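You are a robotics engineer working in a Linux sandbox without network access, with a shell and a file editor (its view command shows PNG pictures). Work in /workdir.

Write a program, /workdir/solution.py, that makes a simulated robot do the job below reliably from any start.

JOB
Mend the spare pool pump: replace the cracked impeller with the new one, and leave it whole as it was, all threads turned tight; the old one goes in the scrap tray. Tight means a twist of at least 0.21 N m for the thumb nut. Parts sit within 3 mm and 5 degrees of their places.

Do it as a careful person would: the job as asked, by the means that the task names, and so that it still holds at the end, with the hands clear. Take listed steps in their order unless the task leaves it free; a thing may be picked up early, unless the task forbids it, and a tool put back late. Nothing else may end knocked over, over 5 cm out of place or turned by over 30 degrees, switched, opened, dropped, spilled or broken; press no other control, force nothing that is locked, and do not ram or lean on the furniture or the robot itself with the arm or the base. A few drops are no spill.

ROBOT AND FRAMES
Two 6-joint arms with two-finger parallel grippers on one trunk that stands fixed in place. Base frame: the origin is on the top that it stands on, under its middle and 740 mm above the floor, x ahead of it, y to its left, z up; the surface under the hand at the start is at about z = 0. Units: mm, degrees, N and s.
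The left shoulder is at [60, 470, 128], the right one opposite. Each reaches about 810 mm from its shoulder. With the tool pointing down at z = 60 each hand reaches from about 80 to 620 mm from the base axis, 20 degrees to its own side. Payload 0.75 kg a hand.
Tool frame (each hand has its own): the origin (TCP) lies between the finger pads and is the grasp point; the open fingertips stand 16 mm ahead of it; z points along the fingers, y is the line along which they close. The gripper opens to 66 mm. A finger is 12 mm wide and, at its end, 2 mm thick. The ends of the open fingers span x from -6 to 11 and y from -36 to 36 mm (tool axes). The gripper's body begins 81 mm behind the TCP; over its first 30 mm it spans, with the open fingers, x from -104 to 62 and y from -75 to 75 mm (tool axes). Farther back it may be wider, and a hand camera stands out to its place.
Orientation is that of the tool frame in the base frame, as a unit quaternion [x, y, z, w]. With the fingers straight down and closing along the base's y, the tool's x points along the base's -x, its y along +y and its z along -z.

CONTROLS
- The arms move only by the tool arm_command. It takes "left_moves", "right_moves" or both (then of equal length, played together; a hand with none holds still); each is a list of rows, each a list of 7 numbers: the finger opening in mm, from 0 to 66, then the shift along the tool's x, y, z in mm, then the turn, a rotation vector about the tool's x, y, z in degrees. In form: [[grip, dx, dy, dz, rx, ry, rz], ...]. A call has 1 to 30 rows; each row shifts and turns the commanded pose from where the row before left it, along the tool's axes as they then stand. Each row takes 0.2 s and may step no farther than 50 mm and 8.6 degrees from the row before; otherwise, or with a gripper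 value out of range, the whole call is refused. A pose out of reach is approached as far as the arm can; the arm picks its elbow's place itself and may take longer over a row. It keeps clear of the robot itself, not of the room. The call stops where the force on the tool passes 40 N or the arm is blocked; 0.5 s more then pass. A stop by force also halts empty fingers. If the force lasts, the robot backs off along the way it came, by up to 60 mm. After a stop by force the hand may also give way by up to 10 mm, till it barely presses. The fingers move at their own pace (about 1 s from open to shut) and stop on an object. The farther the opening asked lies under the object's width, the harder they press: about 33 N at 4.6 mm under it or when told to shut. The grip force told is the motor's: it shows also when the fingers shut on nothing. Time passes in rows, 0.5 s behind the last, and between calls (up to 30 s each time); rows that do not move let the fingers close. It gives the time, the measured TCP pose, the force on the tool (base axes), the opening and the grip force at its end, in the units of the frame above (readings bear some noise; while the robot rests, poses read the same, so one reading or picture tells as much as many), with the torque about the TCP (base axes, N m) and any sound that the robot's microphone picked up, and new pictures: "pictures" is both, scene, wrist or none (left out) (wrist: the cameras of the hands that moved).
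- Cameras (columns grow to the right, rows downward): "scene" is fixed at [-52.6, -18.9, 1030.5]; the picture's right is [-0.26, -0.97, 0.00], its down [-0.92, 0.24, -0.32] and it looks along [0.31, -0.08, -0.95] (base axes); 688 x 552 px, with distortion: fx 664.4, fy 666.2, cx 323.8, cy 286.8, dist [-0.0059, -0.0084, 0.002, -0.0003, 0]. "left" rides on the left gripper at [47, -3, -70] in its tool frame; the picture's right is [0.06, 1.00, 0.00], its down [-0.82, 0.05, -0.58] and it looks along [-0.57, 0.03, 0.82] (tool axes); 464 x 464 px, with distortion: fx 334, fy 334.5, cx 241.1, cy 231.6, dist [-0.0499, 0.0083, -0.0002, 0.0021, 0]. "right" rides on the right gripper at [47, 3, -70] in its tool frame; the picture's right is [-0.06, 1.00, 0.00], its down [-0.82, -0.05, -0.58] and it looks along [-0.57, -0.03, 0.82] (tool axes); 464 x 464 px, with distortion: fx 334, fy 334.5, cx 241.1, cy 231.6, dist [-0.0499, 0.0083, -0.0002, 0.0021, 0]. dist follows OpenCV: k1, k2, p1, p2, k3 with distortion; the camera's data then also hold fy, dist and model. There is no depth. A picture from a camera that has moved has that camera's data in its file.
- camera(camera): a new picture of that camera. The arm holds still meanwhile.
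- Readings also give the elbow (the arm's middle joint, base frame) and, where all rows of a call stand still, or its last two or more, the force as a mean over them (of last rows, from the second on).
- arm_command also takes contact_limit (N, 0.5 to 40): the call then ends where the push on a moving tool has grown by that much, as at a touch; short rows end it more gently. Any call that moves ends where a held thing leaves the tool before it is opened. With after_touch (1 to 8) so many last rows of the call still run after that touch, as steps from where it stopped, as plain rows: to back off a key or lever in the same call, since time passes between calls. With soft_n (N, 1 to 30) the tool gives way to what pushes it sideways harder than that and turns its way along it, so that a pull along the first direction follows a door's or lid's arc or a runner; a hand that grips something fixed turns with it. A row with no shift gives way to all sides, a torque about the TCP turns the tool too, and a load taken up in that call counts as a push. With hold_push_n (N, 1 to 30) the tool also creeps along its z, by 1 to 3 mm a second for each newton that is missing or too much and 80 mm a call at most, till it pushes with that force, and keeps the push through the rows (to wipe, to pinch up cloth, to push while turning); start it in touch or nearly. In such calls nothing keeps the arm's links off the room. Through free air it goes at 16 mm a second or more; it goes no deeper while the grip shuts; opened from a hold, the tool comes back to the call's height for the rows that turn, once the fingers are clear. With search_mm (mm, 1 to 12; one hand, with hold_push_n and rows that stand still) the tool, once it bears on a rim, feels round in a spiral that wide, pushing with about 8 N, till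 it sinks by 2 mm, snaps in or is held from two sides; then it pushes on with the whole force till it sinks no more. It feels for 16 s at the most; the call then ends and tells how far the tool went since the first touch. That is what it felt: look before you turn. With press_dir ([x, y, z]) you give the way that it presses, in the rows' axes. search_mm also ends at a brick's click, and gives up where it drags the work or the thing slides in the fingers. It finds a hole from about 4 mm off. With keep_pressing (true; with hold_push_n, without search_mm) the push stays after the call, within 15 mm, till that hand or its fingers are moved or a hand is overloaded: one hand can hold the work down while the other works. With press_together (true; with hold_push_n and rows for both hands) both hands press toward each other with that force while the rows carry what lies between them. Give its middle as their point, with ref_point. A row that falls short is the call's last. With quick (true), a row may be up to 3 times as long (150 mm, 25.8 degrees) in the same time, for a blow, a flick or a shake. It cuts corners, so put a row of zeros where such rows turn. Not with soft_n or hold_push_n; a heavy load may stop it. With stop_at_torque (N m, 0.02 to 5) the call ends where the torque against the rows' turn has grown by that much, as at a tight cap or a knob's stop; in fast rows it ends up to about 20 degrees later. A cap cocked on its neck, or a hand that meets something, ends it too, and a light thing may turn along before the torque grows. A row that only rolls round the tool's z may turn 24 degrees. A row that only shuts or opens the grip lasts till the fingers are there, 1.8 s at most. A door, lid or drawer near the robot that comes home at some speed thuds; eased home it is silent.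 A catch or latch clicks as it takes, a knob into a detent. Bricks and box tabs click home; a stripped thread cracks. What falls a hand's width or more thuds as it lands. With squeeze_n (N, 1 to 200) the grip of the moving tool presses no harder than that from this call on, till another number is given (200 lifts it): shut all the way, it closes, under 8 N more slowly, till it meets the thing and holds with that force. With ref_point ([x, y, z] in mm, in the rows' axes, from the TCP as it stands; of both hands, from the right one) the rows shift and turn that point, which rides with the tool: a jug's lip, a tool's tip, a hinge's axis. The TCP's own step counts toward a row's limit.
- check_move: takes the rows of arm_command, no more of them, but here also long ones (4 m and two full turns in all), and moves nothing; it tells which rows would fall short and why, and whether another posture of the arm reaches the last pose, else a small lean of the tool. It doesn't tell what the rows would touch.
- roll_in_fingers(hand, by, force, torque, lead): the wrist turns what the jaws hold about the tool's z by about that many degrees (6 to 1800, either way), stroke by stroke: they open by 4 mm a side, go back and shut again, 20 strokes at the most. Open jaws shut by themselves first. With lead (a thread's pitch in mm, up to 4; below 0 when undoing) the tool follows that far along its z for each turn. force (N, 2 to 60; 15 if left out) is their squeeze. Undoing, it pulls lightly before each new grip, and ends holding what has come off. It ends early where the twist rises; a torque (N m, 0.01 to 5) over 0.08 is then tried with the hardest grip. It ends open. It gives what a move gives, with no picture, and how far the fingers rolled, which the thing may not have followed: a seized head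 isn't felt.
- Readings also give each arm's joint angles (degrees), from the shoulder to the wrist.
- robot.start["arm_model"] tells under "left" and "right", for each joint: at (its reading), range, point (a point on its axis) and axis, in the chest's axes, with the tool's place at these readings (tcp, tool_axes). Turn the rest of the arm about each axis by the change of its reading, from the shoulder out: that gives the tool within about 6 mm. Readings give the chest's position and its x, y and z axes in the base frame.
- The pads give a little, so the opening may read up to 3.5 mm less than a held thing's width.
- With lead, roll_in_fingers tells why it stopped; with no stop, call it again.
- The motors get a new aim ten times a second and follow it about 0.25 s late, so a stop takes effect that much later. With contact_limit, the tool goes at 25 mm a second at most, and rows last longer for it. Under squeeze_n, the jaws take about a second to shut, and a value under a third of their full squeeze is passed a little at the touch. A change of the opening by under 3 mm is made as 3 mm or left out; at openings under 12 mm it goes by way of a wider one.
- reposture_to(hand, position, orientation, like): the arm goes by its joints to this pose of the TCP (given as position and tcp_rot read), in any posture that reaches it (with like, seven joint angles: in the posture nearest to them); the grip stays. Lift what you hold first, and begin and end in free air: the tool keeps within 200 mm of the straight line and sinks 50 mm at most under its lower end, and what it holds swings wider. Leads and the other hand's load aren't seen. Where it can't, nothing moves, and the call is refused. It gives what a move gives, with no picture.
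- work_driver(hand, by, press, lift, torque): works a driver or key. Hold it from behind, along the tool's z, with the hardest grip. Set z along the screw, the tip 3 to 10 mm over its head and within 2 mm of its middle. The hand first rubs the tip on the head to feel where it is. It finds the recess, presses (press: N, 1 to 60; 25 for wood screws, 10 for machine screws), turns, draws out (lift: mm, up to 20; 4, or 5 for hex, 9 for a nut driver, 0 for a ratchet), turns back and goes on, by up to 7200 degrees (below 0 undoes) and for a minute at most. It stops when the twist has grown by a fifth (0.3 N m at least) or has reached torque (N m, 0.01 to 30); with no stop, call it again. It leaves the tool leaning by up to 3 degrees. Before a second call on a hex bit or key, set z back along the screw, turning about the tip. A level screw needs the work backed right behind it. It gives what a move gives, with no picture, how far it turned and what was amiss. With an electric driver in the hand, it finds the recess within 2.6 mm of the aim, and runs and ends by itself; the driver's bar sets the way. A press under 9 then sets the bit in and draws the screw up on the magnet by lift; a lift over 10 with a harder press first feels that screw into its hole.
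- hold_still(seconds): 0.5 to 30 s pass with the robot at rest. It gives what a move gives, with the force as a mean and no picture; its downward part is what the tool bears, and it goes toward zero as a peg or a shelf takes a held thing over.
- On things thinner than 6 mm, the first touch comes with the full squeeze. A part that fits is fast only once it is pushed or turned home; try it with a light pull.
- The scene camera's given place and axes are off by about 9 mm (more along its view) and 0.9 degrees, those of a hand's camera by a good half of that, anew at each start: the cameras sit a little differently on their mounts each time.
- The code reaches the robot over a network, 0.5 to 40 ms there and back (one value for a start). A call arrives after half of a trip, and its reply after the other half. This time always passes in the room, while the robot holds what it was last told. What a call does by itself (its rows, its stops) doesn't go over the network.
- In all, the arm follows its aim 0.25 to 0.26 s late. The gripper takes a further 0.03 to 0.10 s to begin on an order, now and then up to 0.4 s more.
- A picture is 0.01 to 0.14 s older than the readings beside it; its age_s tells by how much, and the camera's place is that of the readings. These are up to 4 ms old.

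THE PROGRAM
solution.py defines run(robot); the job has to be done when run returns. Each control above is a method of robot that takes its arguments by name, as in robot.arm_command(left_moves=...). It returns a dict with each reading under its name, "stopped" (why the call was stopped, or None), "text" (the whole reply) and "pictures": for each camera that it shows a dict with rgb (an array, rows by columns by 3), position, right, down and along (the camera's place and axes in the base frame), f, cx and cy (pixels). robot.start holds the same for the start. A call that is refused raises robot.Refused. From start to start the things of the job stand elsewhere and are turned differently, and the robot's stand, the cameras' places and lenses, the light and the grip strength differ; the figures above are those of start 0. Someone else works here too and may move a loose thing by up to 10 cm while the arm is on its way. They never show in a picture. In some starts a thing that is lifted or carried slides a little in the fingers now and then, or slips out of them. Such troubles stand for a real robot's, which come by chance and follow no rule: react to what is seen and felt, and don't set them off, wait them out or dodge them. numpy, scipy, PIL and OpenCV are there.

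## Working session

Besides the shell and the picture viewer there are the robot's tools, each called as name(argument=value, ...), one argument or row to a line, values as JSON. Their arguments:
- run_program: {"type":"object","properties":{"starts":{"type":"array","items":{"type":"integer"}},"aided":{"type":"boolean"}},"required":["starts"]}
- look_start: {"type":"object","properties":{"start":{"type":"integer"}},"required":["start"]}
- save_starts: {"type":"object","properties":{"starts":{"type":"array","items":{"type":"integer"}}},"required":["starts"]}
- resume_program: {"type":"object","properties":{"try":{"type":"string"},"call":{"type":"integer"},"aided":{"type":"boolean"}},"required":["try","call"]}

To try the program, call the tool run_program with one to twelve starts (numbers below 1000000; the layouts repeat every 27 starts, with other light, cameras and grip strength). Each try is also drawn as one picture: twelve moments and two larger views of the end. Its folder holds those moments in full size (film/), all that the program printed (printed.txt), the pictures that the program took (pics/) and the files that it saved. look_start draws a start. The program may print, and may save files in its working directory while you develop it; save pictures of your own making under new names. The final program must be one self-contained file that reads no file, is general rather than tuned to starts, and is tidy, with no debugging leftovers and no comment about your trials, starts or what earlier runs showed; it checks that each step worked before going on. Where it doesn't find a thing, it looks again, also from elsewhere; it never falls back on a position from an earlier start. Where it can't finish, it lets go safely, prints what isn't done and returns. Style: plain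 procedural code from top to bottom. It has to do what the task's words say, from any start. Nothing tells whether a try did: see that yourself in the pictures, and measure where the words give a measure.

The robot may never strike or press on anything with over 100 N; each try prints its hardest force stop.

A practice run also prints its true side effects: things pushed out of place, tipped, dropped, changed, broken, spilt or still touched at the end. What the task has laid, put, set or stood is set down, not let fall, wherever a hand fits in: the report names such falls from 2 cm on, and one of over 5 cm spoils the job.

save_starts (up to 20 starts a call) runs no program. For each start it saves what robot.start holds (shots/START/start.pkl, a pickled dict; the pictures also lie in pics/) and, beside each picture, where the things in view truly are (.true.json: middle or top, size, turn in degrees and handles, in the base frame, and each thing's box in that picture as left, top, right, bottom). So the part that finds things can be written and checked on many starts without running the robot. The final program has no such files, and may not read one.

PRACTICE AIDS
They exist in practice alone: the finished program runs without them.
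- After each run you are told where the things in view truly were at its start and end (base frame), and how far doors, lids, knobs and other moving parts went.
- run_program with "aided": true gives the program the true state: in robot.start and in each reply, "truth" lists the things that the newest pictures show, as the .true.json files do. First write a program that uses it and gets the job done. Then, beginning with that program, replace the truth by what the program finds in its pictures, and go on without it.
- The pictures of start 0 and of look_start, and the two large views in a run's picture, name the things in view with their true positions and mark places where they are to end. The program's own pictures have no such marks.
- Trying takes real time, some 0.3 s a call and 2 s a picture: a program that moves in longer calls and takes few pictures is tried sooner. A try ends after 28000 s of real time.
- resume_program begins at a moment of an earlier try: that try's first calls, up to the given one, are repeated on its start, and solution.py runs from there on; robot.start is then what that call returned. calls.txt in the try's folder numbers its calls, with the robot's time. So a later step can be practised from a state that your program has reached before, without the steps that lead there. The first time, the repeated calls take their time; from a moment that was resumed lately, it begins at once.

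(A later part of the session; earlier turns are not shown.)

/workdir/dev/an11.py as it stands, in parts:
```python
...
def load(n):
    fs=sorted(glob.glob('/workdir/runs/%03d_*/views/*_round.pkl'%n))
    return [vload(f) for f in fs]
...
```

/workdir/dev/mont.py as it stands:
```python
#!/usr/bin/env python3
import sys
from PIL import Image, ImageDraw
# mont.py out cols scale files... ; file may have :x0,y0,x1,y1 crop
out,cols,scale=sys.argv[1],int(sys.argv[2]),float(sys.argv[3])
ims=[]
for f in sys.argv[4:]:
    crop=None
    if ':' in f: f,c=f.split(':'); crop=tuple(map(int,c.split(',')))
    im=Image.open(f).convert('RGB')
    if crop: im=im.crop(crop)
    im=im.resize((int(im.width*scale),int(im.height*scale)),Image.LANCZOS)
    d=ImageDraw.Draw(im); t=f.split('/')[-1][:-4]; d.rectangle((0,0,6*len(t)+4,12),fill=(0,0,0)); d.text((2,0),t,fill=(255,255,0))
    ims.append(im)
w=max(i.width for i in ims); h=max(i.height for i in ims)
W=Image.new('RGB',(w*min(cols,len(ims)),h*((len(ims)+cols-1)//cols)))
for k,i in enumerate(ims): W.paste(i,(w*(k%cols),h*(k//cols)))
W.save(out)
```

```bash
cd /workdir/runs; A=071_start106/pics; B=071_start388123/pics; C=071_start142857/pics; python3 /workdir/dev/mont.py /workdir/pics/m.png 6 0.6 $A/783_left.png $A/893_left.png $A/995_left.png $B/482_left.png $B/488_left.png $B/490_left.png $B/492_left.png $B/497_left.png $B/503_left.png $B/678_left.png $B/681_left.png $B/685_left.png $C/078_right.png $C/080_right.png $C/082_right.png $C/085_right.png $C/087_right.png $C/089_right.png $C/092_right.png $C/094_right.png $C/096_right.png $C/099_right.png $C/138_right.png $C/140_right.png; python3 - <<'E'
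import json
for n in ('783','893','995','667'):
    try:
        j=json.load(open('/workdir/runs/071_start106/pics/%s_left.json'%n)); print(n,j['position'])
    except Exception as e: print(n,e)
E
sed -n 960,1078p /workdir/solution.py
```

```text
783 [345.2, 91.8, 308.3]
893 [350.9, 170.5, 314.3]
995 [265.5, 86.2, 315.1]
667 [Errno 2] No such file or directory: '/workdir/runs/071_start106/pics/667_left.json'
    return best


def best_turn(hand, name, at, *skipped):
    """The upright pose at a spot in which the held part is best set down, and how awkward that is."""
    hold = PARTS[name]["hold"]
    poses = [(abs(turn) / 120, turned_to(hand, at, np.eye(3), hold, turn)) for turn in range(-150, 151, 25)]
    return min(((cost + awkwardness(hand, name, *tool_for(*pose, hold), *skipped), pose) for cost, pose in poses),
               key=lambda choice: choice[0])


def parking_place(hand, name, taker):
    """A pose on the bare table for the held part, apart from all else, where the taker can get it again.
    Small parts go into small gaps, and the ground that both hands reach stays free where it can."""
    radius, things = PARTS[name]["kind"]["radius"], obstacles(name)
    spots = MAP[::2, ::2].reshape(-1, 2)
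    gaps = np.linalg.norm(spots[:, None] - things[:, :2], axis=2) - things[:, 2] - radius
    room = np.minimum(on_map("free", spots) + 10 - radius, gaps.min(1))
    reach = {one: np.linalg.norm(spots - SHOULDER[one][:2], axis=1) for one in SIDE}
    cost = (np.maximum(40 - room, 0) / 15) ** 2 + room / 150 + np.linalg.norm(spots - JOB["pump"][:2], axis=1) / 300
    cost += (np.maximum(175 - np.linalg.norm(spots, axis=1), 0) / 25) ** 2
    cost += (np.maximum(110 - spots[:, 0], 0) / 25) ** 2
    cost += (np.maximum(190 - np.linalg.norm(spots - JOB["pump"][:2], axis=1), 0) / 20) ** 2
    for one in {hand, taker}:
        cost += (np.maximum(reach[one] - (470 if hand == taker else 530), 0) / 25) ** 2
        cost += (np.maximum(240 - reach[one], 0) / 25) ** 2
    cost += 1.0 * (hand == taker) * (reach[other(hand)] < 560 + radius)
    best = (np.inf, None)
    for i in np.argsort(np.where(room > 15, cost, np.inf))[:150]:
        if cost[i] < best[0] - 0.2 and room[i] > 15:
            extra, pose = best_turn(hand, name, at_height(spots[i], 0))
            best = min(best, (cost[i] + extra, pose), key=lambda choice: choice[0])
    if best[0] > 60:
        raise Trouble("there is no room to put down the " + name)
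    return best[1]


# ---------------------------------------------------------------- finding parts

SURVEY = [(190, 40), (340, 150), (200, 270), (330, 430)]


def add_part(name, kind, where, at=(0, 0, 0), yaw=0.0):
    PARTS[name] = {"kind": kind, "where": where, "at": np.array(at, float), "rot": rot_z(yaw)}
    if where == "pump":
        PARTS[name]["seat"] = PARTS[name]["at"], PARTS[name]["rot"]


def sight(view, name, within, around=None):
    """Looks for a standing part near its last known place, or round another, and for a part on the pump all
    along its guides; takes the pose, if it is there."""
    part, kind = PARTS[name], PARTS[name]["kind"]
    at, rot = part["at"] if around is None else at_height(around, 0), rot_z(bearing(part["rot"][:, 0]))
    taken = [one["at"] for one in PARTS.values() if one is not part and one["kind"] is kind and one["where"] == "table"]
    if kind is NUT and around is not None:
        spots = [at_height(spot, 0) for spot in on_level(view, red_patches(view, 16), 16)]
        spots = [spot for spot in spots
                 if on_map("free", spot[None])[0] > 0 and all(length(spot - place) > 20 for place in taken)]
        if not spots:
            return False
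        at, within = min(spots, key=lambda spot: length(spot - part["at"])), 8
    count, places = max(int(kind["period"] / 3.7), 1), [at]
    if part["where"] == "pump":
        places, within = [at_height(part["seat"][0], z) for z in np.arange(kind["foot"], kind["entry"] + 4, 3)], 4
    turns = wrap(np.arange(count) * kind["period"] / count, kind["period"])
    score, at, rot = max((match(view, kind, place, rot, within, turns, taken) for place in places), key=lambda m: m[0])
    lean = 0.01 if kind is NUT or around is not None else 0.5
    spread = np.array([2, 2, 1.5, lean, lean, 0.01 if kind is NUT else 3])
    at, rot, quality = refine(view, kind, at, rot, np.eye(3), spread)
    if score < kind["likeness"] or quality < 0.5 or (kind is NUT and not is_red(view, at, rot)):
        return False
    part["at"], part["rot"] = at, rot
    return True


def is_red(view, at, rot):
    points = at + ring(9, 19) @ rot.T
    return np.median(sample(redness(view), project(view, points))) > 0.3


def turn_to_pipe(views, part):
    """Spins the housing's supposed pose by quarter turns, so that its pipe lies where the views are darkest."""
    shades = np.full((len(views), 4), 0.4)
    for row, view in zip(shades, views):
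        green = view["rgb"][..., 1].astype(np.float32)
        for quarter in range(4):
            points = np.array([(-x, y, 40) for x in (68, 74) for y in (-6, 0, 6)]) @ rot_z(90 * quarter).T
            points = part["at"] + points @ part["rot"].T
            pixels = project(view, points)
            if inside(view, pixels).all() and not behind_fingers(view, points).any():
                row[quarter] = sample(green, pixels).mean() / np.percentile(green, 75)
    part["rot"] = part["rot"] @ rot_z(90 * int(shades.mean(0).argmin()))


def look_down(robot, hand, spot):
    """A picture of the table round a spot, which shows beyond the fingers."""
    go_home(robot, other(hand))
    ARM[hand]["grip"] = 66.0
    toward = SHOULDER[hand][:2] - spot[:2]
    travel(robot, hand, *overhead_pose(hand, spot[:2] + toward / length(toward) * min(70, length(toward) - 220), 320))
    return look(robot, hand)


def survey(robot, hand):
    """Maps this hand's side of the table and looks there for the new impeller and the tray."""
    for x, y in SURVEY:
        travel(robot, hand, *overhead_pose(hand, np.array([x, y * SIDE[hand]], float), 320))
        view = look(robot, hand)
        map_table(view)
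        for name, part in PARTS.items():
            if part["where"] == "lost" and sight(view, name, 260, view["at"]):
                part["where"] = "table"


def nearer_hand(spot):
    return "left" if spot[1] > 0 else "right"


def search(robot, name):
```

View /workdir/pics/m.png

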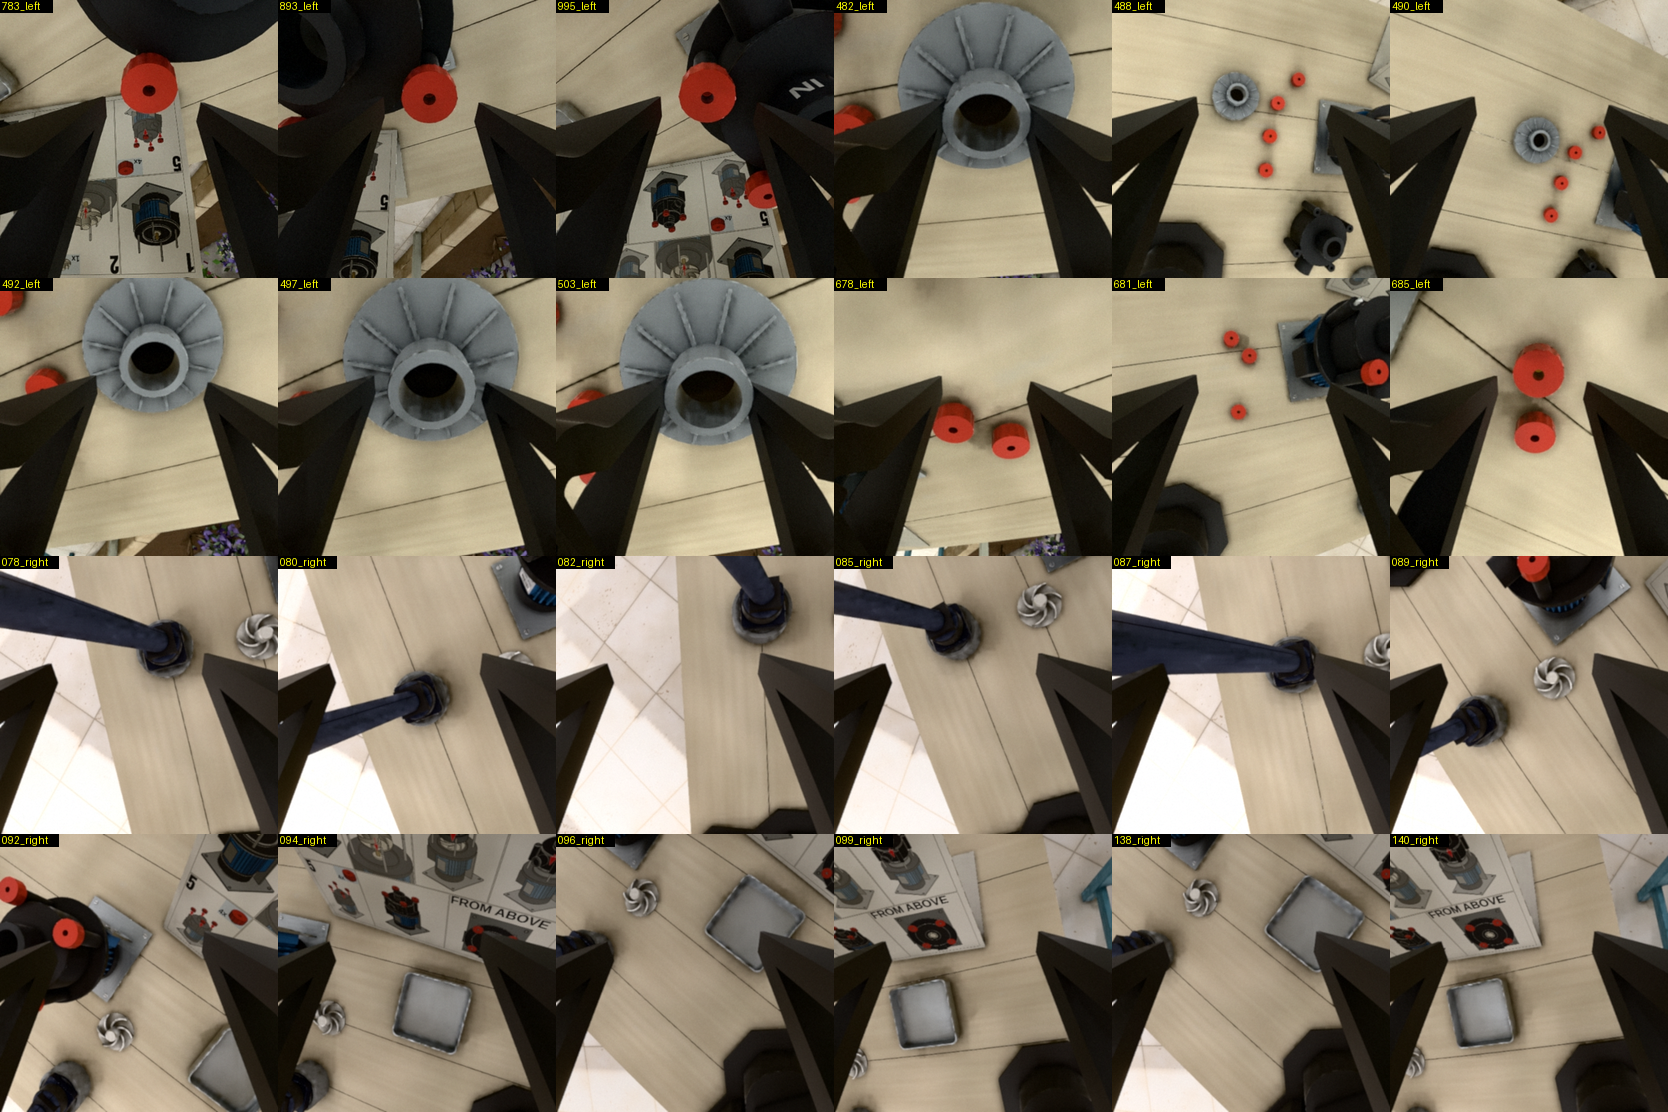

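```bash
cd /workdir; ls dev dev/bak; cat dev/build.sh; cat dev/final.py | head -40; cat runs/071_start142857/pics/094_right.json; ls runs/071_start142857
```

```text
dev:
an1.py
an10.py
an11.py
an12.py
an13.py
an14.py
an15.py
an16.py
an17.py
an18.py
an19.py
an2.py
an20.py
an21.py
an3.py
an4.py
an5.py
an6.py
an7.py
an8.py
an9.py
bak
base0.py
base1.py
build.sh
drop.sh
ed.py
final.py
kin.py
lib.py
mont.py
nt.sh
old
p0_dev.py
p1_core.py
p2_calib.py
p3_parts.py
p4_plan.py
p5_handle.py
p6_nuts.py
p7_job.py
res.sh
t1.py
t10.py
t11.py
t12.py
t13.py
t14.py
t15.py
t16.py
t17.py
t18.py
t19.py
t2.py
t3.py
t4.py
t5.py
t6.py
t7.py
t8.py
t9.py
tools.py
tune.py
vm.py

dev/bak:
final_a.py
final_b.py
final_c.py
p0_dev.py
p1_core.py
p2_calib.py
p3_parts.py
p4_plan.py
p5_handle.py
p6_nuts.py
p7_job.py
pre_c
pre_tidy
solution_028.py
#!/bin/bash
# build.sh tail.py : development build
cd /workdir/dev; cat p1_core.py p0_dev.py $(ls p[2-8]_*.py) > lib.py; cat lib.py $1 > ../solution.py; python3 -m py_compile ../solution.py; rm -rf ../__pycache__
#!/usr/bin/env python3
import re,glob,ast,py_compile,shutil
s=''.join(open(f).read() for f in ['/workdir/dev/p1_core.py']+sorted(glob.glob('/workdir/dev/p[2-8]_*.py')))
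s='\n'.join(l for l in s.split('\n') if not l.endswith('# DEV'))
s=s.replace('def look(robot, hand, tag=""):','def look(robot, hand):')
s=re.sub(r'look\(robot, hand, "[a-z]+"\)','look(robot, hand)',s)
s=s.replace('''    view = make_view(set_grip(robot, hand, ARM[hand]["grip"], pictures="wrist")["pictures"][hand], hand)
    return view
''','''    return make_view(set_grip(robot, hand, ARM[hand]["grip"], pictures="wrist")["pictures"][hand], hand)
''')
s=s.replace('for step, name, _ in STEPS[done:]:','for step, name, _ in STEPS:')
s=re.sub(r'\n+# -----',r'\n\n\n# -----',s)
s=re.sub(r'\n{4,}','\n\n\n',s).rstrip('\n')+'\n'
open('/workdir/solution.py','w').write(s)
tree=ast.parse(s)
names=[n.name for n in tree.body if isinstance(n,(ast.FunctionDef,ast.ClassDef))]+[t.id for n in tree.body if isinstance(n,ast.Assign) for tt in n.targets for t in ast.walk(tt) if isinstance(t,ast.Name)]+[a.asname or a.name for n in tree.body if isinstance(n,(ast.Import,ast.ImportFrom)) for a in n.names]
used={n.id for n in ast.walk(tree) if isinstance(n,ast.Name) and isinstance(n.ctx,ast.Load)}
print('unused:',[n for n in names if n not in used]); 
import builtins
stored={n.id for n in ast.walk(tree) if isinstance(n,ast.Name) and isinstance(n.ctx,ast.Store)}|{a.arg for n in ast.walk(tree) if isinstance(n,ast.arguments) for a in n.args+n.kwonlyargs+[x for x in (n.vararg,n.kwarg) if x]}|{n.name for n in ast.walk(tree) if isinstance(n,(ast.FunctionDef,ast.ExceptHandler))}
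print('undefined:',used-stored-set(names)-set(dir(builtins)))
for f in tree.body:
    if isinstance(f,ast.FunctionDef):
        st={n.id for n in ast.walk(f) if isinstance(n,ast.Name) and isinstance(n.ctx,ast.Store)}|{a.arg for a in f.args.args}
        ld={n.id for n in ast.walk(f) if isinstance(n,ast.Name) and isinstance(n.ctx,ast.Load)}
        u=st-ld-{'_'}
        if u: print('unused locals',f.name,u)
print(len(s.split('\n')),'lines; longest',max(map(len,s.split('\n'))), 'DEV' in s, 'note(' in s)
{"position": [351.2, -283.2, 409.5], "right": [0.239, -0.9363, -0.2574], "down": [-0.9693, -0.2461, -0.0048], "along": [-0.0588, 0.2506, -0.9663], "f": 334.0, "cx": 241.1, "cy": 231.6, "fy": 334.5, "dist": [-0.0499, 0.0083, -0.0002, 0.0021, 0], "model": "radial", "age_s": 0.038}calls.txt
film
film.png
pics
printed.txt
solution.py
```

```bash
cd /workdir; sed -n 400,960p solution.py
```

```text
            scores.append(np.sqrt(np.maximum(sample(across, points + shifts[:, None]), 0)).mean(1))
        shift = shifts[np.argmax(scores[0] * scores[1])]
        lines = []
        for points, outward in edges:
            steps = np.arange(-7, 7.01, 0.25)
            profile = sample(np.exp(grey), (points + shift)[:, None] + steps[:, None] * outward)
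            low, high = profile[:, :4].mean(1, keepdims=True), profile[:, -4:].mean(1, keepdims=True)
            share = np.clip(((profile - low) / np.maximum(high - low, 1) - 0.25) / 0.5, 0, 1)
            crossing = points + shift + (7.125 - 0.25 * share.sum(1))[:, None] * outward
            dx, dy, x, y = cv2.fitLine(crossing.astype(np.float32), cv2.DIST_L1, 0, 1e-3, 1e-3).ravel()
            lines.append(np.cross([x, y, 1], [x + dx, y + dy, 1.0]))
        meeting = np.cross(*lines)
        found.append(meeting[:2] / meeting[2])
    return np.array(found)


def viewing_pose(hand, target, tilt, turn, distance, above=0.14):
    """A pose from which the target shows in the upper half of the picture, clear of the fingers."""
    rot = facing(hand, target, tilt) @ rot_z(turn)
    ray = rot @ (np.array([-0.57, 0, 0.82]) + above * np.array([0.82, 0, 0.58]))
    return target - distance * ray / length(ray) - rot @ [47, 0, -70], rot


def look_from(robot, hand, target, tilt, turn, distance, lowest):
    """A picture of the target, with the hand tilted further if the arm needs that; None if it is out of reach."""
    for extra in np.arange(0, 50, 2.5):
        point, rot = viewing_pose(hand, target, tilt + extra, turn * SIDE[hand], distance)
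        point[2] = max(point[2], lowest)
        if reaches(hand, point, rot, 2):
            travel(robot, hand, point, rot, lowest)
            return look(robot, hand)
    return None


def overhead_pose(hand, spot, z):
    """A pose from which the camera looks straight down, over the spot or as near to it as the arm gets."""
    for share in np.linspace(1, 0.3, 36):
        point = at_height(SHOULDER[hand][:2] + share * (spot[:2] - SHOULDER[hand][:2]), z)
        rot = facing(hand, point, 35) @ rot_z(160 * SIDE[hand])
        if reaches(hand, point, rot, 2):
            break
    return point, rot


def find_pump(robot, hand):
    """Looks down from place after place for red nuts at three corners of their square; gives the view, the
    square's middle and its turn."""
    spots = [np.array([x, y * SIDE[hand]], float)
             for x, y in ((300, 60), (400, 180), (200, -60), (420, -60), (220, 250))]
    for spot in ([JOB["pump"]] if "pump" in JOB else []) + spots:
        swing(robot, hand, *overhead_pose(hand, spot, 390))
        view = look(robot, hand)
        view["holes"] = red_patches(view, NUT_TOP - 3)
        found = on_level(view, view["holes"], NUT_TOP)
        for one, across in combinations(found, 2):
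            centre, yaw = at_height((one + across) / 2, 0), wrap(bearing(one - across) - 45, 90)
            if np.sum(np.linalg.norm(found[:, None] - studs(centre, yaw, NUT_TOP), axis=2).min(0) < 16) >= 3:
                return view, centre, yaw
    raise Trouble("the %s hand's camera doesn't find the pump" % hand)


def paired(view, nuts, slack, gate):
    """Which nuts a view's holes belong to, if all of them may be off together by slack; and their pixels."""
    gaps = nuts - on_level(view, view["holes"], NUT_TOP)[:, None]
    shifts = sorted([np.zeros(3)] + [gap for gap in gaps.reshape(-1, 3) if length(gap) < slack], key=length)
    gaps = max((np.linalg.norm(gaps - shift, axis=2) for shift in shifts), key=lambda rest: np.sum(rest < gate))
    near = gaps.min(1) < gate
    return gaps.argmin(1)[near], view["holes"][near]


def fit_arm(hand, views, corners, pump_known):
    """Fits the joints' offsets, the camera's mount and the pump's place to the nuts and fingertips seen."""
    arm = ARM[hand]
    spread = np.r_[1, 0.4, 0.5, 3, 1.5, 3, [6] * 3, [6] * 3, [0.5] * 3, [1e-3 if pump_known else 200] * 3]

    def model(x):
        nuts = studs(JOB["pump"] + [x[15], x[16], 0], JOB["yaw"] + x[17], NUT_TOP)
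        return [corrected(view, x[:6], x[6:9], x[9:15]) for view in views], nuts

    def misses(x, pairs):
        seen, nuts = model(x)
        out = [(project(view, nuts[which]) - pixels).ravel() for view, (which, pixels) in zip(seen, pairs)]
        if corners is not None:
            tips = np.array([finger_corner(side, views[0]["opening"]) for side in (-1, 1)])
            out.append((project(seen[0], seen[0]["tcp"] + tips @ seen[0]["tool"].T) - corners).ravel())
        return np.concatenate(out + [0.3 * x / spread])

    x = np.r_[arm["offset"], arm["shift"], arm["mount"], 0, 0, 0]
    for slack, gate, scale in ((100 if len(views) == 1 else 60, 20, 8), (0, 12, 1), (0, 3, 0.4)):
        seen, nuts = model(x)
        pairs = [paired(view, nuts, slack, gate) for view in seen]
        x = least_squares(misses, x, args=(pairs,), loss="soft_l1", f_scale=scale, x_scale=np.minimum(spread, 5)).x
    count = sum(len(which) for which, _ in pairs)
    rest = misses(x, pairs)[:-len(x)]
    arm["offset"], arm["shift"], arm["mount"] = x[:6], x[6:9], x[9:15]
    JOB["pump"], JOB["yaw"] = JOB["pump"] + [x[15], x[16], 0], JOB["yaw"] + x[17]
    return count, float(np.median(np.abs(rest))) if count else 99.0


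def calibrate(robot, hand):
    """Looks at the four nuts from several sides and learns where this hand and its camera truly are; gives the
    views."""
    arm, pump_known = ARM[hand], "housing" in PARTS
    arm["offset"], arm["shift"], arm["mount"] = np.zeros(6), np.zeros(3), np.zeros(6)
    view, centre, yaw = find_pump(robot, hand)
    if not pump_known:
        JOB["pump"], JOB["yaw"] = centre, yaw
    fit_arm(hand, [view], None, pump_known)
    views = [dict(view, holes=nut_holes(view))]
    for station in ((10, 110, 220), (22, 55, 190), (0, 35, 175), (28, 0, 180), (0, -35, 175), (22, -55, 190),
                    (5, -100, 190), (10, 0, 200), (5, 90, 180)):
        view = look_from(robot, hand, at_height(JOB["pump"], NUT_TOP), *station, 270)
        if view:
            views.append(dict(view, holes=nut_holes(view)))
        if len(views) in (2, 4):
            fit_arm(hand, views, None, pump_known)
    count, rest = fit_arm(hand, views, finger_corners(views), pump_known)
    if count < 14 or rest > 0.8:
        raise Trouble("the %s hand's camera can't make out the nuts" % hand)
    return [corrected(view, arm["offset"], arm["shift"], arm["mount"]) for view in views]


# ---------------------------------------------------------------- the parts and how they are seen

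def ring(radius, z, centre=(0, 0), start=0, end=360):
    angles = np.radians(np.linspace(start, end, int(max(radius * (end - start) / 150, 14)), endpoint=False))
    return at_height(centre, z) + radius * np.c_[np.cos(angles), np.sin(angles), 0 * angles]


def line(start, end):
    return np.linspace(start, end, int(length(np.subtract(end, start)) / 3) + 2)


def vane_edge(side):
    radii = np.linspace(15, 37.5, 13)
    angles = np.radians(115.7 - 2.57 * (radii - 25) - 0.0016 * (radii - 25) ** 2)
    middle = np.c_[radii * np.cos(angles), radii * np.sin(angles), np.full(len(radii), 12.2)]
    normal = np.cross(np.gradient(middle, axis=0), UP)
    return middle + 1.5 * side * normal / np.linalg.norm(normal, axis=1, keepdims=True)


def repeated(curves, count):
    return [curve @ rot_z(360 * i / count).T for i in range(count) for curve in curves]


def shape(name, curves, solids, **facts):
    """A kind of part, from its foot's middle: its edges and its upright cylinders (x, y, radius, top)."""
    tangents = np.concatenate([np.gradient(curve, axis=0, edge_order=2) for curve in curves])
    solids = np.array(solids, float)
    return dict(facts, name=name, points=np.concatenate(curves), solids=solids, height=solids[:, 3].max(),
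                tangents=tangents / np.linalg.norm(tangents, axis=1, keepdims=True),
                radius=(np.hypot(solids[:, 0], solids[:, 1]) + solids[:, 2]).max())


# period: the turn after which its edges look the same; fits: that after which it fits its seat again;
# grip, width: the height and width of its hold; foot, entry: its foot's height when seated and when it first
# meets its guides; likeness: the agreement from which a match counts.
BOSSES = STUD_SPACING * np.array([[-1, 1], [1, 1], [1, -1], [-1, -1]])
NUT = shape("nut", [ring(14.6, 19, end=180), ring(14.6, 19, start=180), ring(3.2, 19)], [(0, 0, 14.6, 19)],
            period=1, fits=1, grip=15, width=29, foot=192, entry=202, likeness=0.3)
IMPELLER = shape("impeller", [ring(9.5, 31.3), ring(11.55, 29.2), ring(40.1, 3.1)]
                 + repeated([vane_edge(-1), vane_edge(1)], 6), [(0, 0, 40.1, 3.1), (0, 0, 11.55, 29.2)],
                 period=60, fits=60, grip=24, width=23, foot=142, entry=163, likeness=0.42)
DIFFUSER = shape("diffuser", [ring(14.85, 46.3), ring(19.7, 46.3), ring(46, 25.9)]
                 + repeated([line((25, side, 28.5), (42, side, 28.5)) for side in (-0.9, 0.9)], 12),
                 [(0, 0, 46, 25.9), (0, 0, 19.7, 46.3)],
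                 period=30, fits=360, grip=40, width=40, foot=138, entry=160, likeness=0.3)
HOUSING = shape("housing", [ring(15.9, 86), ring(23.8, 86)]
                + repeated([ring(54.4, 53.7, start=-34, end=36), ring(3.65, 53.7, BOSSES[1]),
                            ring(8.8, 53.7, BOSSES[1], -80, 170)], 4),
                [(0, 0, 54.4, 53.7), (0, 0, 23.8, 86), (-66, 0, 17, 49)] + [(x, y, 8.8, 53.7) for x, y in BOSSES],
                period=90, fits=360, grip=69, width=48, foot=138, entry=202, likeness=0.3)
HOUSING_SKIN = np.concatenate([ring(52, 2)[::3], ring(52, 52)[::3], ring(22, 84)[::2], ring(22, 70)[::3]]
                              + [ring(6.5, z, boss)[::3] for boss in BOSSES for z in (2, 52)]
                              + [ring(15, 0) @ rot_y(90).T + [-79, 0, 32]])
TRAY = shape("tray", repeated([line((half, -52, 30), (half, 52, 30)) for half in (62, 65)], 4), [(0, 0, 86, 30)],
             period=90, grip=30, likeness=0.6)


def tones(view):
    """The picture with its dark tones stretched."""
    return np.sqrt(view["rgb"].astype(np.float32) + 6)


def edge_fields(image, blur, clear=True):
    """Two fields that hold the edges' strength (0 to 1) times the cosine and the sine of twice their direction."""
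    dy, dx = np.gradient(image, axis=(0, 1))
    weight = (clear / ((dx * dx + dy * dy).sum(2) + 0.06)).astype(np.float32)
    return [cv2.GaussianBlur(field.sum(2) * weight, (0, 0), blur) for field in (dy * dy - dx * dx, -2 * dx * dy)]


def behind_fingers(view, points):
    """Which points the hand's own fingers hide or touch in the picture."""
    camera = (view["at"] - view["tcp"]) @ view["tool"]
    ray = (points - view["at"]) @ view["tool"]
    hidden = np.zeros(points.shape[:-1], bool)
    for back in (-1, 2, 6, 11, 17, 24, 32, 41, 50, 60):
        share = (FINGERTIP - back - camera[2]) / np.maximum(ray[..., 2], 1e-3)
        x, y = camera[0] + share * ray[..., 0], np.abs(camera[1] + share * ray[..., 1]) - view["opening"] / 2
        hidden |= (share < 1.05) & (y > -1) & (y < 5 + 0.36 * back) & (x > -3.5 - 0.36 * back) & (x < 11 + 0.4 * back)
    return hidden


def exposed(view, kind, at, rot):
    """Which of a part's edge points its own body doesn't hide from the camera."""
    ray, seen = (view["at"] - at) @ rot - kind["points"], True
    for x, y, radius, top in kind["solids"]:
        below = (top - kind["points"][:, 2]) / ray[:, 2]
        nearest = np.sum(([x, y] - kind["points"][:, :2]) * ray[:, :2], 1) / (np.sum(ray[:, :2] ** 2, 1) + 1e-9)
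        passing = kind["points"][:, :2] + np.clip(nearest, 0, np.maximum(below, 0))[:, None] * ray[:, :2] - [x, y]
        seen &= (below < 1e-4) | (np.linalg.norm(passing, axis=1) > radius - 0.1)
    return seen


def in_sight(view, kind, at, rot):
    """Which of a part's edge points the picture shows."""
    points = at + kind["points"] @ rot.T
    return inside(view, project(view, points), 5) & ~behind_fingers(view, points) & exposed(view, kind, at, rot)


def flattened(view, image, at, rot, half, cell):
    """The image as it lies on a square round a point, with the mask of what the picture shows of it."""
    steps = cell * np.arange(-half, half + 1)
    points = at + steps[None, :, None] * rot[:, 0] + steps[:, None, None] * rot[:, 1]
    pixels = project(view, points).astype(np.float32)
    coarse = points[::4, ::4]
    ahead = (coarse - view["at"]) @ view["rot"][:, 2] > 0.6 * np.linalg.norm(coarse - view["at"], axis=2)
    clear = np.repeat(np.repeat(ahead & ~behind_fingers(view, coarse), 4, 0), 4, 1)[:len(steps), :len(steps)]
    return cv2.remap(image, pixels[..., 0], pixels[..., 1], cv2.INTER_LINEAR), clear & inside(view, pixels)


def match(view, kind, at, rot, within, turns, taken=()):
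    """Slides and turns a part's outline in its plane, not onto the taken places; gives the best agreement
    (0 to 1), place and rotation."""
    cell = 1.0 if within < 40 else 1.4
    size, span = int(kind["radius"] / cell) + 3, int(within / cell)
    blur = 0.45 * cell * view["lens"][0, 0] / length(at + rot[:, 2] * kind["height"] - view["at"])
    image = cv2.GaussianBlur(tones(view), (0, 0), max(blur, 0.5))
    scores = np.zeros((len(turns), 2 * span + 1, 2 * span + 1))
    for z in np.unique(kind["points"][:, 2]):
        flat, clear = flattened(view, image, at + z * rot[:, 2], rot, size + span, cell)
        fields, level = edge_fields(flat, 0.5, clear), kind["points"][:, 2] == z
        for score, turn in zip(scores, turns):
            spots = np.round(kind["points"][level] @ rot_z(turn).T / cell).astype(int) + size
            angles = 2 * (np.arctan2(kind["tangents"][level, 1], kind["tangents"][level, 0]) + np.radians(turn))
            for field, share in zip(fields, (np.cos(angles), np.sin(angles))):
                pattern = np.zeros((2 * size + 1, 2 * size + 1), np.float32)
                np.add.at(pattern, (spots[:, 1], spots[:, 0]), share)
                score += cv2.matchTemplate(field, pattern, cv2.TM_CCORR)
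    columns, rows = np.meshgrid(*[cell * np.arange(-span, span + 1)] * 2)
    for x, y, _ in [(place - at) @ rot for place in taken]:
        scores[:, np.hypot(columns - x, rows - y) < 25] = 0
    turn, row, column = np.unravel_index(scores.argmax(), scores.shape)
    return (scores.max() / len(kind["points"]), at + cell * rot @ [column - span, row - span, 0],
            rot @ rot_z(turns[turn]))


def edge_gaps(view, image, kind, at, rot, window):
    """For the edge points in sight: the nearest edge in the picture, the way across it and its strength."""
    seen = np.flatnonzero(in_sight(view, kind, at, rot))
    points = at + kind["points"][seen] @ rot.T
    pixels = project(view, points)
    along = project(view, points + 0.1 * kind["tangents"][seen] @ rot.T) - pixels
    across = along[:, ::-1] * [1, -1] / np.linalg.norm(along, axis=1, keepdims=True)
    steps = np.arange(-2 * window - 1, 2 * window + 1.01, 0.5)
< truncated lines 266-273 >
...trength = np.where(merit[best] > 0, here[best] ** 2 / (here[best] ** 2 + 0.04), 0)
    return seen, pixels + np.clip(offset, steps[0], steps[-1])[:, None] * across, across, strength


def refine(view, kind, at, rot, axes, spread):
    """Fits a part's pose to the picture's edges. It may shift along and turn about the axes by about spread;
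    also gives the share of its outline in sight that lies on edges."""
    image, x = cv2.GaussianBlur(tones(view), (0, 0), 0.8), np.zeros(6)
    pivot = at + kind["grip"] * rot[:, 2]
    per_mm = view["lens"][0, 0] / length(pivot - view["at"])

    def pose(x):
        turned = to_matrix(axes @ x[3:]) @ rot
        return pivot + axes @ x[:3] - kind["grip"] * turned[:, 2], turned

    def gaps(x, seen, edges, across):
        moved, turned = pose(x)
        return np.sum((project(view, moved + kind["points"][seen] @ turned.T) - edges) * across, 1)

    def misses(x, seen, edges, across, strength):
        return np.r_[gaps(x, seen, edges, across) * strength, x / spread]

    for window in (1.2, 1.0, 0.7, 0.5, 0.4):
        found = edge_gaps(view, image, kind, *pose(x), max(window * per_mm, 1.0))
        if len(found[0]) < 12:
            return at, rot, 0.0
        x = least_squares(misses, x, args=found, loss="cauchy", f_scale=max(0.4 * window * per_mm, 0.5),
                          x_scale=np.minimum(spread, 1), max_nfev=8).x
    return *pose(x), float(np.mean((np.abs(gaps(x, *found[:3])) < max(0.35 * per_mm, 0.8)) * found[3]))


def agreement(view, fields, points, tangents):
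    """How well a picture's edge fields run along the tangents at these points."""
    pixels = project(view, points)
    along = project(view, points + tangents) - pixels
    angles = 2 * np.arctan2(along[..., 1], along[..., 0])
    shares = sample(fields[0], pixels) * np.cos(angles) + sample(fields[1], pixels) * np.sin(angles)
    return shares * inside(view, pixels)


def spun_to_bosses(view, at, rot):
    """The housing's rotation, spun till the tops and sides of its bosses lie on the picture's edges."""
    fields = edge_fields(cv2.GaussianBlur(tones(view), (0, 0), 1.0), 2.0)

    def merit(turn):
        turned = rot @ rot_z(turn)
        camera, curves = ((view["at"] - at) @ turned)[:2], []
        for boss in BOSSES:
            outward, half = bearing(boss), np.degrees(np.arccos(8.8 / max(length(camera - boss), 8.8)))
            curves += [ring(3.65, 53.7, boss), ring(8.8, 53.7, boss, outward - 125, outward + 125)]
            sides = [at_height(boss, 0) + 8.8 * rot_z(angle)[:, 0]
                     for angle in bearing(camera - boss) + np.array([-half, half]) if abs(wrap(angle - outward)) < 125]
            curves += [line(side + 14 * UP, side + 52 * UP) for side in sides]
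        bosses = shape("bosses", curves, HOUSING["solids"])
        shares = agreement(view, fields, at + bosses["points"] @ turned.T, bosses["tangents"] @ turned.T)
        return shares[exposed(view, bosses, at, turned)].sum() - 0.1 * abs(turn) - 2 * (turn != 0)

    return rot @ rot_z(max(np.arange(-40, 41) / 2, key=merit))


def track(view, kind, at, rot):
    """The pose of a part between the fingers, which may have slid, swung or spun from the supposed one, and the
    share of its outline that lies on edges."""
    spins = kind not in (NUT, HOUSING)
    spread, turns = np.array([3, 1.5, 3, 1, 3, 3 if spins else 0.01]), np.arange(-6, 7, 3) if spins else [0]
    axes = np.c_[np.cross(view["tool"][:, 1], -rot[:, 2]), view["tool"][:, 1], -rot[:, 2]]
    best = refine(view, kind, at, rot, axes, spread)
    for slides, swings in (([0], [0]), (np.arange(0, kind["height"] - kind["grip"] + 10, 4), [-16, -8, 0, 8, 16])):
        starts = [(at + kind["grip"] * (rot - turned)[:, 2] - slide * UP, turned) for slide in slides
                  for turned in [to_matrix(angle * view["tool"][:, 1]) @ rot for angle in swings]]
        matches = sorted((match(view, kind, *start, 8, turns) for start in starts), key=lambda m: -m[0])
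        for _, place, turned in matches[:4]:
            found = refine(view, kind, place, turned, axes, spread)
            if found[2] > best[2] + 0.03:
                best = found
        if kind is HOUSING:
            best = refine(view, kind, best[0], spun_to_bosses(view, *best[:2]), axes, spread)
        if best[2] > 0.72:
            break
    return best


def pose_on_pump(views, kind):
    """The pose of a housing or diffuser that lies anyhow on the pump, leaning outward, and its agreement with the
    views: its edges have to lie on theirs, and the housing's skin on their dark patches."""
    fields = [edge_fields(cv2.GaussianBlur(tones(view), (0, 0), 1.0), 2.0) for view in views]
    lights = [cv2.threshold(brightness(view).astype(np.uint8), 0, 1, cv2.THRESH_OTSU)[1] for view in views]
    lights = [gaussian_filter(light.astype(np.float32), 1.5) for light in lights]

    def poses(x):
        heading, tilt, spin, out, aside, z = x.reshape(6, -1)
        toward = Rotation.from_euler("z", heading[:, None], degrees=True)
        rot = Rotation.from_euler("ZYZ", np.c_[heading, tilt, spin - heading], degrees=True).as_matrix()
        return JOB["pump"] + toward.apply(np.c_[out + 1.6 * tilt, aside, z]) - kind["height"] / 2 * rot[..., 2], rot

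    def misfit(x, lift):
        at, rot = poses(x)
        edges, tangents, skin = [points @ rot.transpose(0, 2, 1)
                                 for points in (kind["points"][::3], kind["tangents"][::3], HOUSING_SKIN)]
        total = 0
        for view, field, light in zip(views, fields, lights):
            total -= agreement(view, field, at[:, None] + edges, tangents).mean(1)
            if kind is HOUSING:
                pixels = project(view, at[:, None] + skin)
                total += 2 * np.mean(sample(light, pixels) * inside(view, pixels), 1)
        return total / len(views) - lift * x[5]

    def best_of(middles, reach, lift):
        results = [differential_evolution(misfit, np.c_[np.subtract(middle, reach), np.add(middle, reach)], (lift,),
                                          maxiter=200, popsize=15, tol=0, atol=0.004, polish=False,
                                          updating="deferred", vectorized=True) for middle in middles]
        return min(results, key=lambda result: result.fun)

    quarters = range(0, 360, 90)
    rough = best_of([(heading + 45, 35, spin, 0, 0, 200) for heading in quarters for spin in quarters],
                    (60, 35, 60, 35, 35, 50), 0.002 * (kind is HOUSING))
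    fine = best_of([rough.x + [0, 0, spin, 0, 0, 0] for spin in quarters], (12, 8, 12, 12, 12, 8), 0)
    at, rot = poses(fine.x)
    return at[0], rot[0], -fine.fun


# ---------------------------------------------------------------- room to move

MAP_CELL, MAP_HALF = 5.0, 130
MAP = np.stack(np.meshgrid(*[MAP_CELL * np.arange(-MAP_HALF, MAP_HALF + 1)] * 2), -1)
CLEAR_HEIGHT, OVER_ALL = 262.0, 320.0
PAD = np.array([3.5, 0, 7.0])


def map_table(view):
    """Marks where a view shows bare table, which is its commonest light colour."""
    flat, clear = flattened(view, cv2.medianBlur(view["rgb"], 5), np.zeros(3), np.eye(3), MAP_HALF, MAP_CELL)
    colour = np.log(flat + 8.0) @ np.array([[1, 0, -1], [1, -2, 1], [1 / 3] * 3]).T
    light = clear & (colour[..., 2] > np.percentile(colour[clear, 2], 75) - 0.5)
    bare = clear & np.all(np.abs(colour - np.median(colour[light], 0)) < [0.075, 0.06, 0.45], -1)
    bare = cv2.morphologyEx(bare.astype(np.uint8), cv2.MORPH_OPEN, np.ones((7, 7))) > 0
    JOB["bare"] = JOB.get("bare", False) | bare
    JOB["seen"] = JOB.get("seen", False) | clear


def finish_map():
    """Works out how far each spot is from the bare table's border, and from things that have no model."""
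    known, bare = np.zeros(MAP.shape[:2], bool), JOB["bare"].copy()
    for x, y, radius, _ in obstacles():
        known |= np.linalg.norm(MAP - [x, y], axis=2) < radius + 12
    bare |= np.linalg.norm(MAP - PARTS["new impeller"]["at"][:2], axis=2) < IMPELLER["radius"] + 15
    strange = cv2.morphologyEx((JOB["seen"] & ~bare & ~known).astype(np.uint8), cv2.MORPH_OPEN, np.ones((8, 8)))
    bare = cv2.morphologyEx(bare.astype(np.uint8), cv2.MORPH_CLOSE, np.ones((3, 3)))
    JOB["free"] = MAP_CELL * distance_transform_edt(bare)
    JOB["strange"] = MAP_CELL * distance_transform_edt(strange == 0)


def on_map(name, points):
    return sample(JOB[name], points[..., :2] / MAP_CELL + MAP_HALF)


def obstacles(*skipped):
    """The pump, the robot's stand and the parts on the table as upright cylinders (x, y, radius, top)."""
    fixed = [(*JOB["pump"][:2], 88, 145), (*JOB["pump"][:2], 78, 215), (0, 0, 40, 900)]
    fixed += [(*shoulder[:2], *size) for shoulder in SHOULDER.values() for size in ((110, 30), (60, 220))]
    fixed += JOB.get("blocked", [])
    return np.array(fixed + [(*part["at"][:2], part["kind"]["radius"], part["kind"]["height"])
                             for name, part in PARTS.items() if part["where"] == "table" and name not in skipped])


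def arm_balls(hand, point, rot, width):
    """Balls (x, y, z, radius) that hold the open fingers, the gripper, its camera, the wrist and the forearm."""
    balls = np.array([(4, side * (width / 2 + out), z, radius) for side in (-1, 1)
                      for out, z, radius in ((2, 10, 7), (5, -8, 14), (8, -40, 28))]
                     + [(0, y, -91, 27) for y in (-56, -19, 19, 56)] + [(0, 0, z, 42) for z in (-130, -170, -210)]
                     + [(53, 0, -81, 20), (-50, 0, -118, 44), (-90, 0, -118, 44)], float)
    a = inverse(hand, point, rot) * SENSE[hand]
    back = -(rot_z(a[0]) @ rot_y(a[1] + a[2]))[:, 2]
    forearm = point - HAND * rot[:, 2] + np.outer([60, 120, 180, 240], back)
    return np.r_[np.c_[point + balls[:, :3] @ rot.T, balls[:, 3]], np.c_[forearm, [36] * 4]]


def raised(hand, point, rot, z):
    """The pose at the height z over a point, leaned outward as far as the arm needs."""
    across = np.cross(point - SHOULDER[hand], UP)
    for lean in np.arange(0, 60, 1.5):
        leaned = to_matrix(across / length(across) * lean) @ rot
        if reaches(hand, at_height(point, z), leaned, -3):
            return at_height(point, z), leaned
    raise Trouble("a place is out of the %s arm's reach" % hand)


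def ascent(hand, point, rot, z, step=30.0):
    """The poses on the way straight up to the height z."""
    return [raised(hand, point, rot, level)
            for level in np.linspace(point[2], z, int(np.ceil(max(z - point[2], 0) / step)) + 1)[1:]]


def rise(robot, hand, height, step=8.0):
    point, rot = planned_pose(hand)
    return play(robot, hand, [joints_for(hand, *pose) for pose in ascent(hand, point, rot, point[2] + height, step)])


def clear_height(hold):
    """How high the hand carries a part in this hold."""
    return max(CLEAR_HEIGHT, 221.0 - hold[0] @ hold[1][:, 2])


def awkwardness(hand, name, point, rot, *skipped):
    """Grows as the hand, at a part on the table or on its way up from there, comes near other things."""
    kind = PARTS[name]["kind"]
    if not (reaches(hand, point, rot, 6) and reaches(hand, point + 40 * UP, rot, 2)):
        return np.inf
    try:
        poses = [(point, rot)] + ascent(hand, point, rot, clear_height(hold_for(kind, 0, 0)), 90)
    except Trouble:
        return np.inf
    balls = np.concatenate([arm_balls(hand, *pose, kind["width"] + 16) for pose in poses])
    things = obstacles(name, *skipped)
    aside = np.maximum(np.linalg.norm(balls[:, None, :2] - things[:, :2], axis=2) - things[:, 2], 0)
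    room = (np.hypot(aside, np.maximum(balls[:, None, 2] - things[:, 3], 0)) - balls[:, 3:]).min()
    low = balls[balls[:, 2] - balls[:, 3] < 270]
    strange = (on_map("strange", low) + 0.15 * low[:, 2] - low[:, 3]).min()
    return (max(30 - room, 0) / 8) ** 2 + (max(40 - strange, 0) / 14) ** 2


def travel(robot, hand, point, rot, clear=CLEAR_HEIGHT):
    """Goes straight up to the clear height, across, and straight down to the pose."""
    up, down = ascent(hand, *planned_pose(hand), clear), ascent(hand, point, rot, clear)[::-1] + [(point, rot)]
    up, down = [joints_for(hand, *pose) for pose in up], [joints_for(hand, *pose) for pose in down]
    if play(robot, hand, up + joint_path(hand, (up or [ARM[hand]["q"]])[-1], down[0]) + down[1:])["stopped"]:
        raise Trouble("the %s hand was stopped on its way (%s)" % (hand, NOW["stopped"]))


def go_home(robot, hand):
    home = np.array([300.0, 470 * SIDE[hand], 330])
    if length(planned_pose(hand)[0] - home) > 40:
        travel(robot, hand, home, DOWN)


def other(hand):
    return "right" if hand == "left" else "left"


# ---------------------------------------------------------------- holds and places

def hold_for(kind, heading, tilt, pad=PAD):
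    """A part's pose in the tool's frame, for fingers that lean by tilt toward a heading of the part."""
    rot = (rot_z(heading) @ rot_y(-tilt) @ DOWN).T
    return pad - kind["grip"] * rot[:, 2], rot


def tool_for(at, rot, hold):
    """The tool's pose at which a held part has this pose."""
    tool = rot @ hold[1].T
    return at - tool @ hold[0], tool


def turned_to(hand, at, rot, hold, turn=0.0, period=1e-6):
    """A part's pose, spun by whole periods so that the hand is turned from its outward heading by about turn."""
    off = wrap(bearing(-tool_for(at, rot, hold)[1][:, 0]) - bearing(at - SHOULDER[hand]) - turn)
    return at, rot_z(wrap(off, period) - off) @ rot


def seat_strain(hand, name, hold):
    """How badly a hold suits the way between the part's seat and the end of its guides."""
    kind = PARTS[name]["kind"]
    at, rot = turned_to(hand, *PARTS[name]["seat"], hold, period=kind["fits"])
    point, tool = tool_for(at, rot, hold)
    if not (reaches(hand, point, tool, 4) and reaches(hand, point + (kind["entry"] + 14 - kind["foot"]) * UP, tool, 4)):
        return np.inf
    if kind is IMPELLER and tool[2, 2] > -np.cos(np.radians(17)):
        return np.inf
    return (wrap(bearing(-tool[:, 0]) - bearing(at - SHOULDER[hand])) / 25) ** 2


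def best_hold(hand, name, to_seat):
    """The hold by which a hand best takes a part from where it is, and how awkward that is."""
    part, best = PARTS[name], (np.inf, None)
    tilts, pad = (0, 5, 10, 15, 20, 25, 30), PAD
    if part["kind"] is NUT and to_seat:
        tilt, pad, _ = nut_grip(hand, name)
        tilts, to_seat = (tilt,), False
    outward = bearing(part["at"] - SHOULDER[hand]) - bearing(part["rot"][:, 0])
    for tilt in tilts:
        for turn in sorted(range(-170, 171, 10), key=abs):
            hold, cost = hold_for(part["kind"], outward + turn, tilt, pad), tilt / 6 + abs(turn) / 120
            if cost < best[0] and (to_seat or part["where"] == "pump"):
                cost += seat_strain(hand, name, hold)
            if cost < best[0] and part["where"] != "pump":
                cost += awkwardness(hand, name, *tool_for(part["at"], part["rot"], hold))
            if cost < best[0]:
                best = cost, hold
    return best
```

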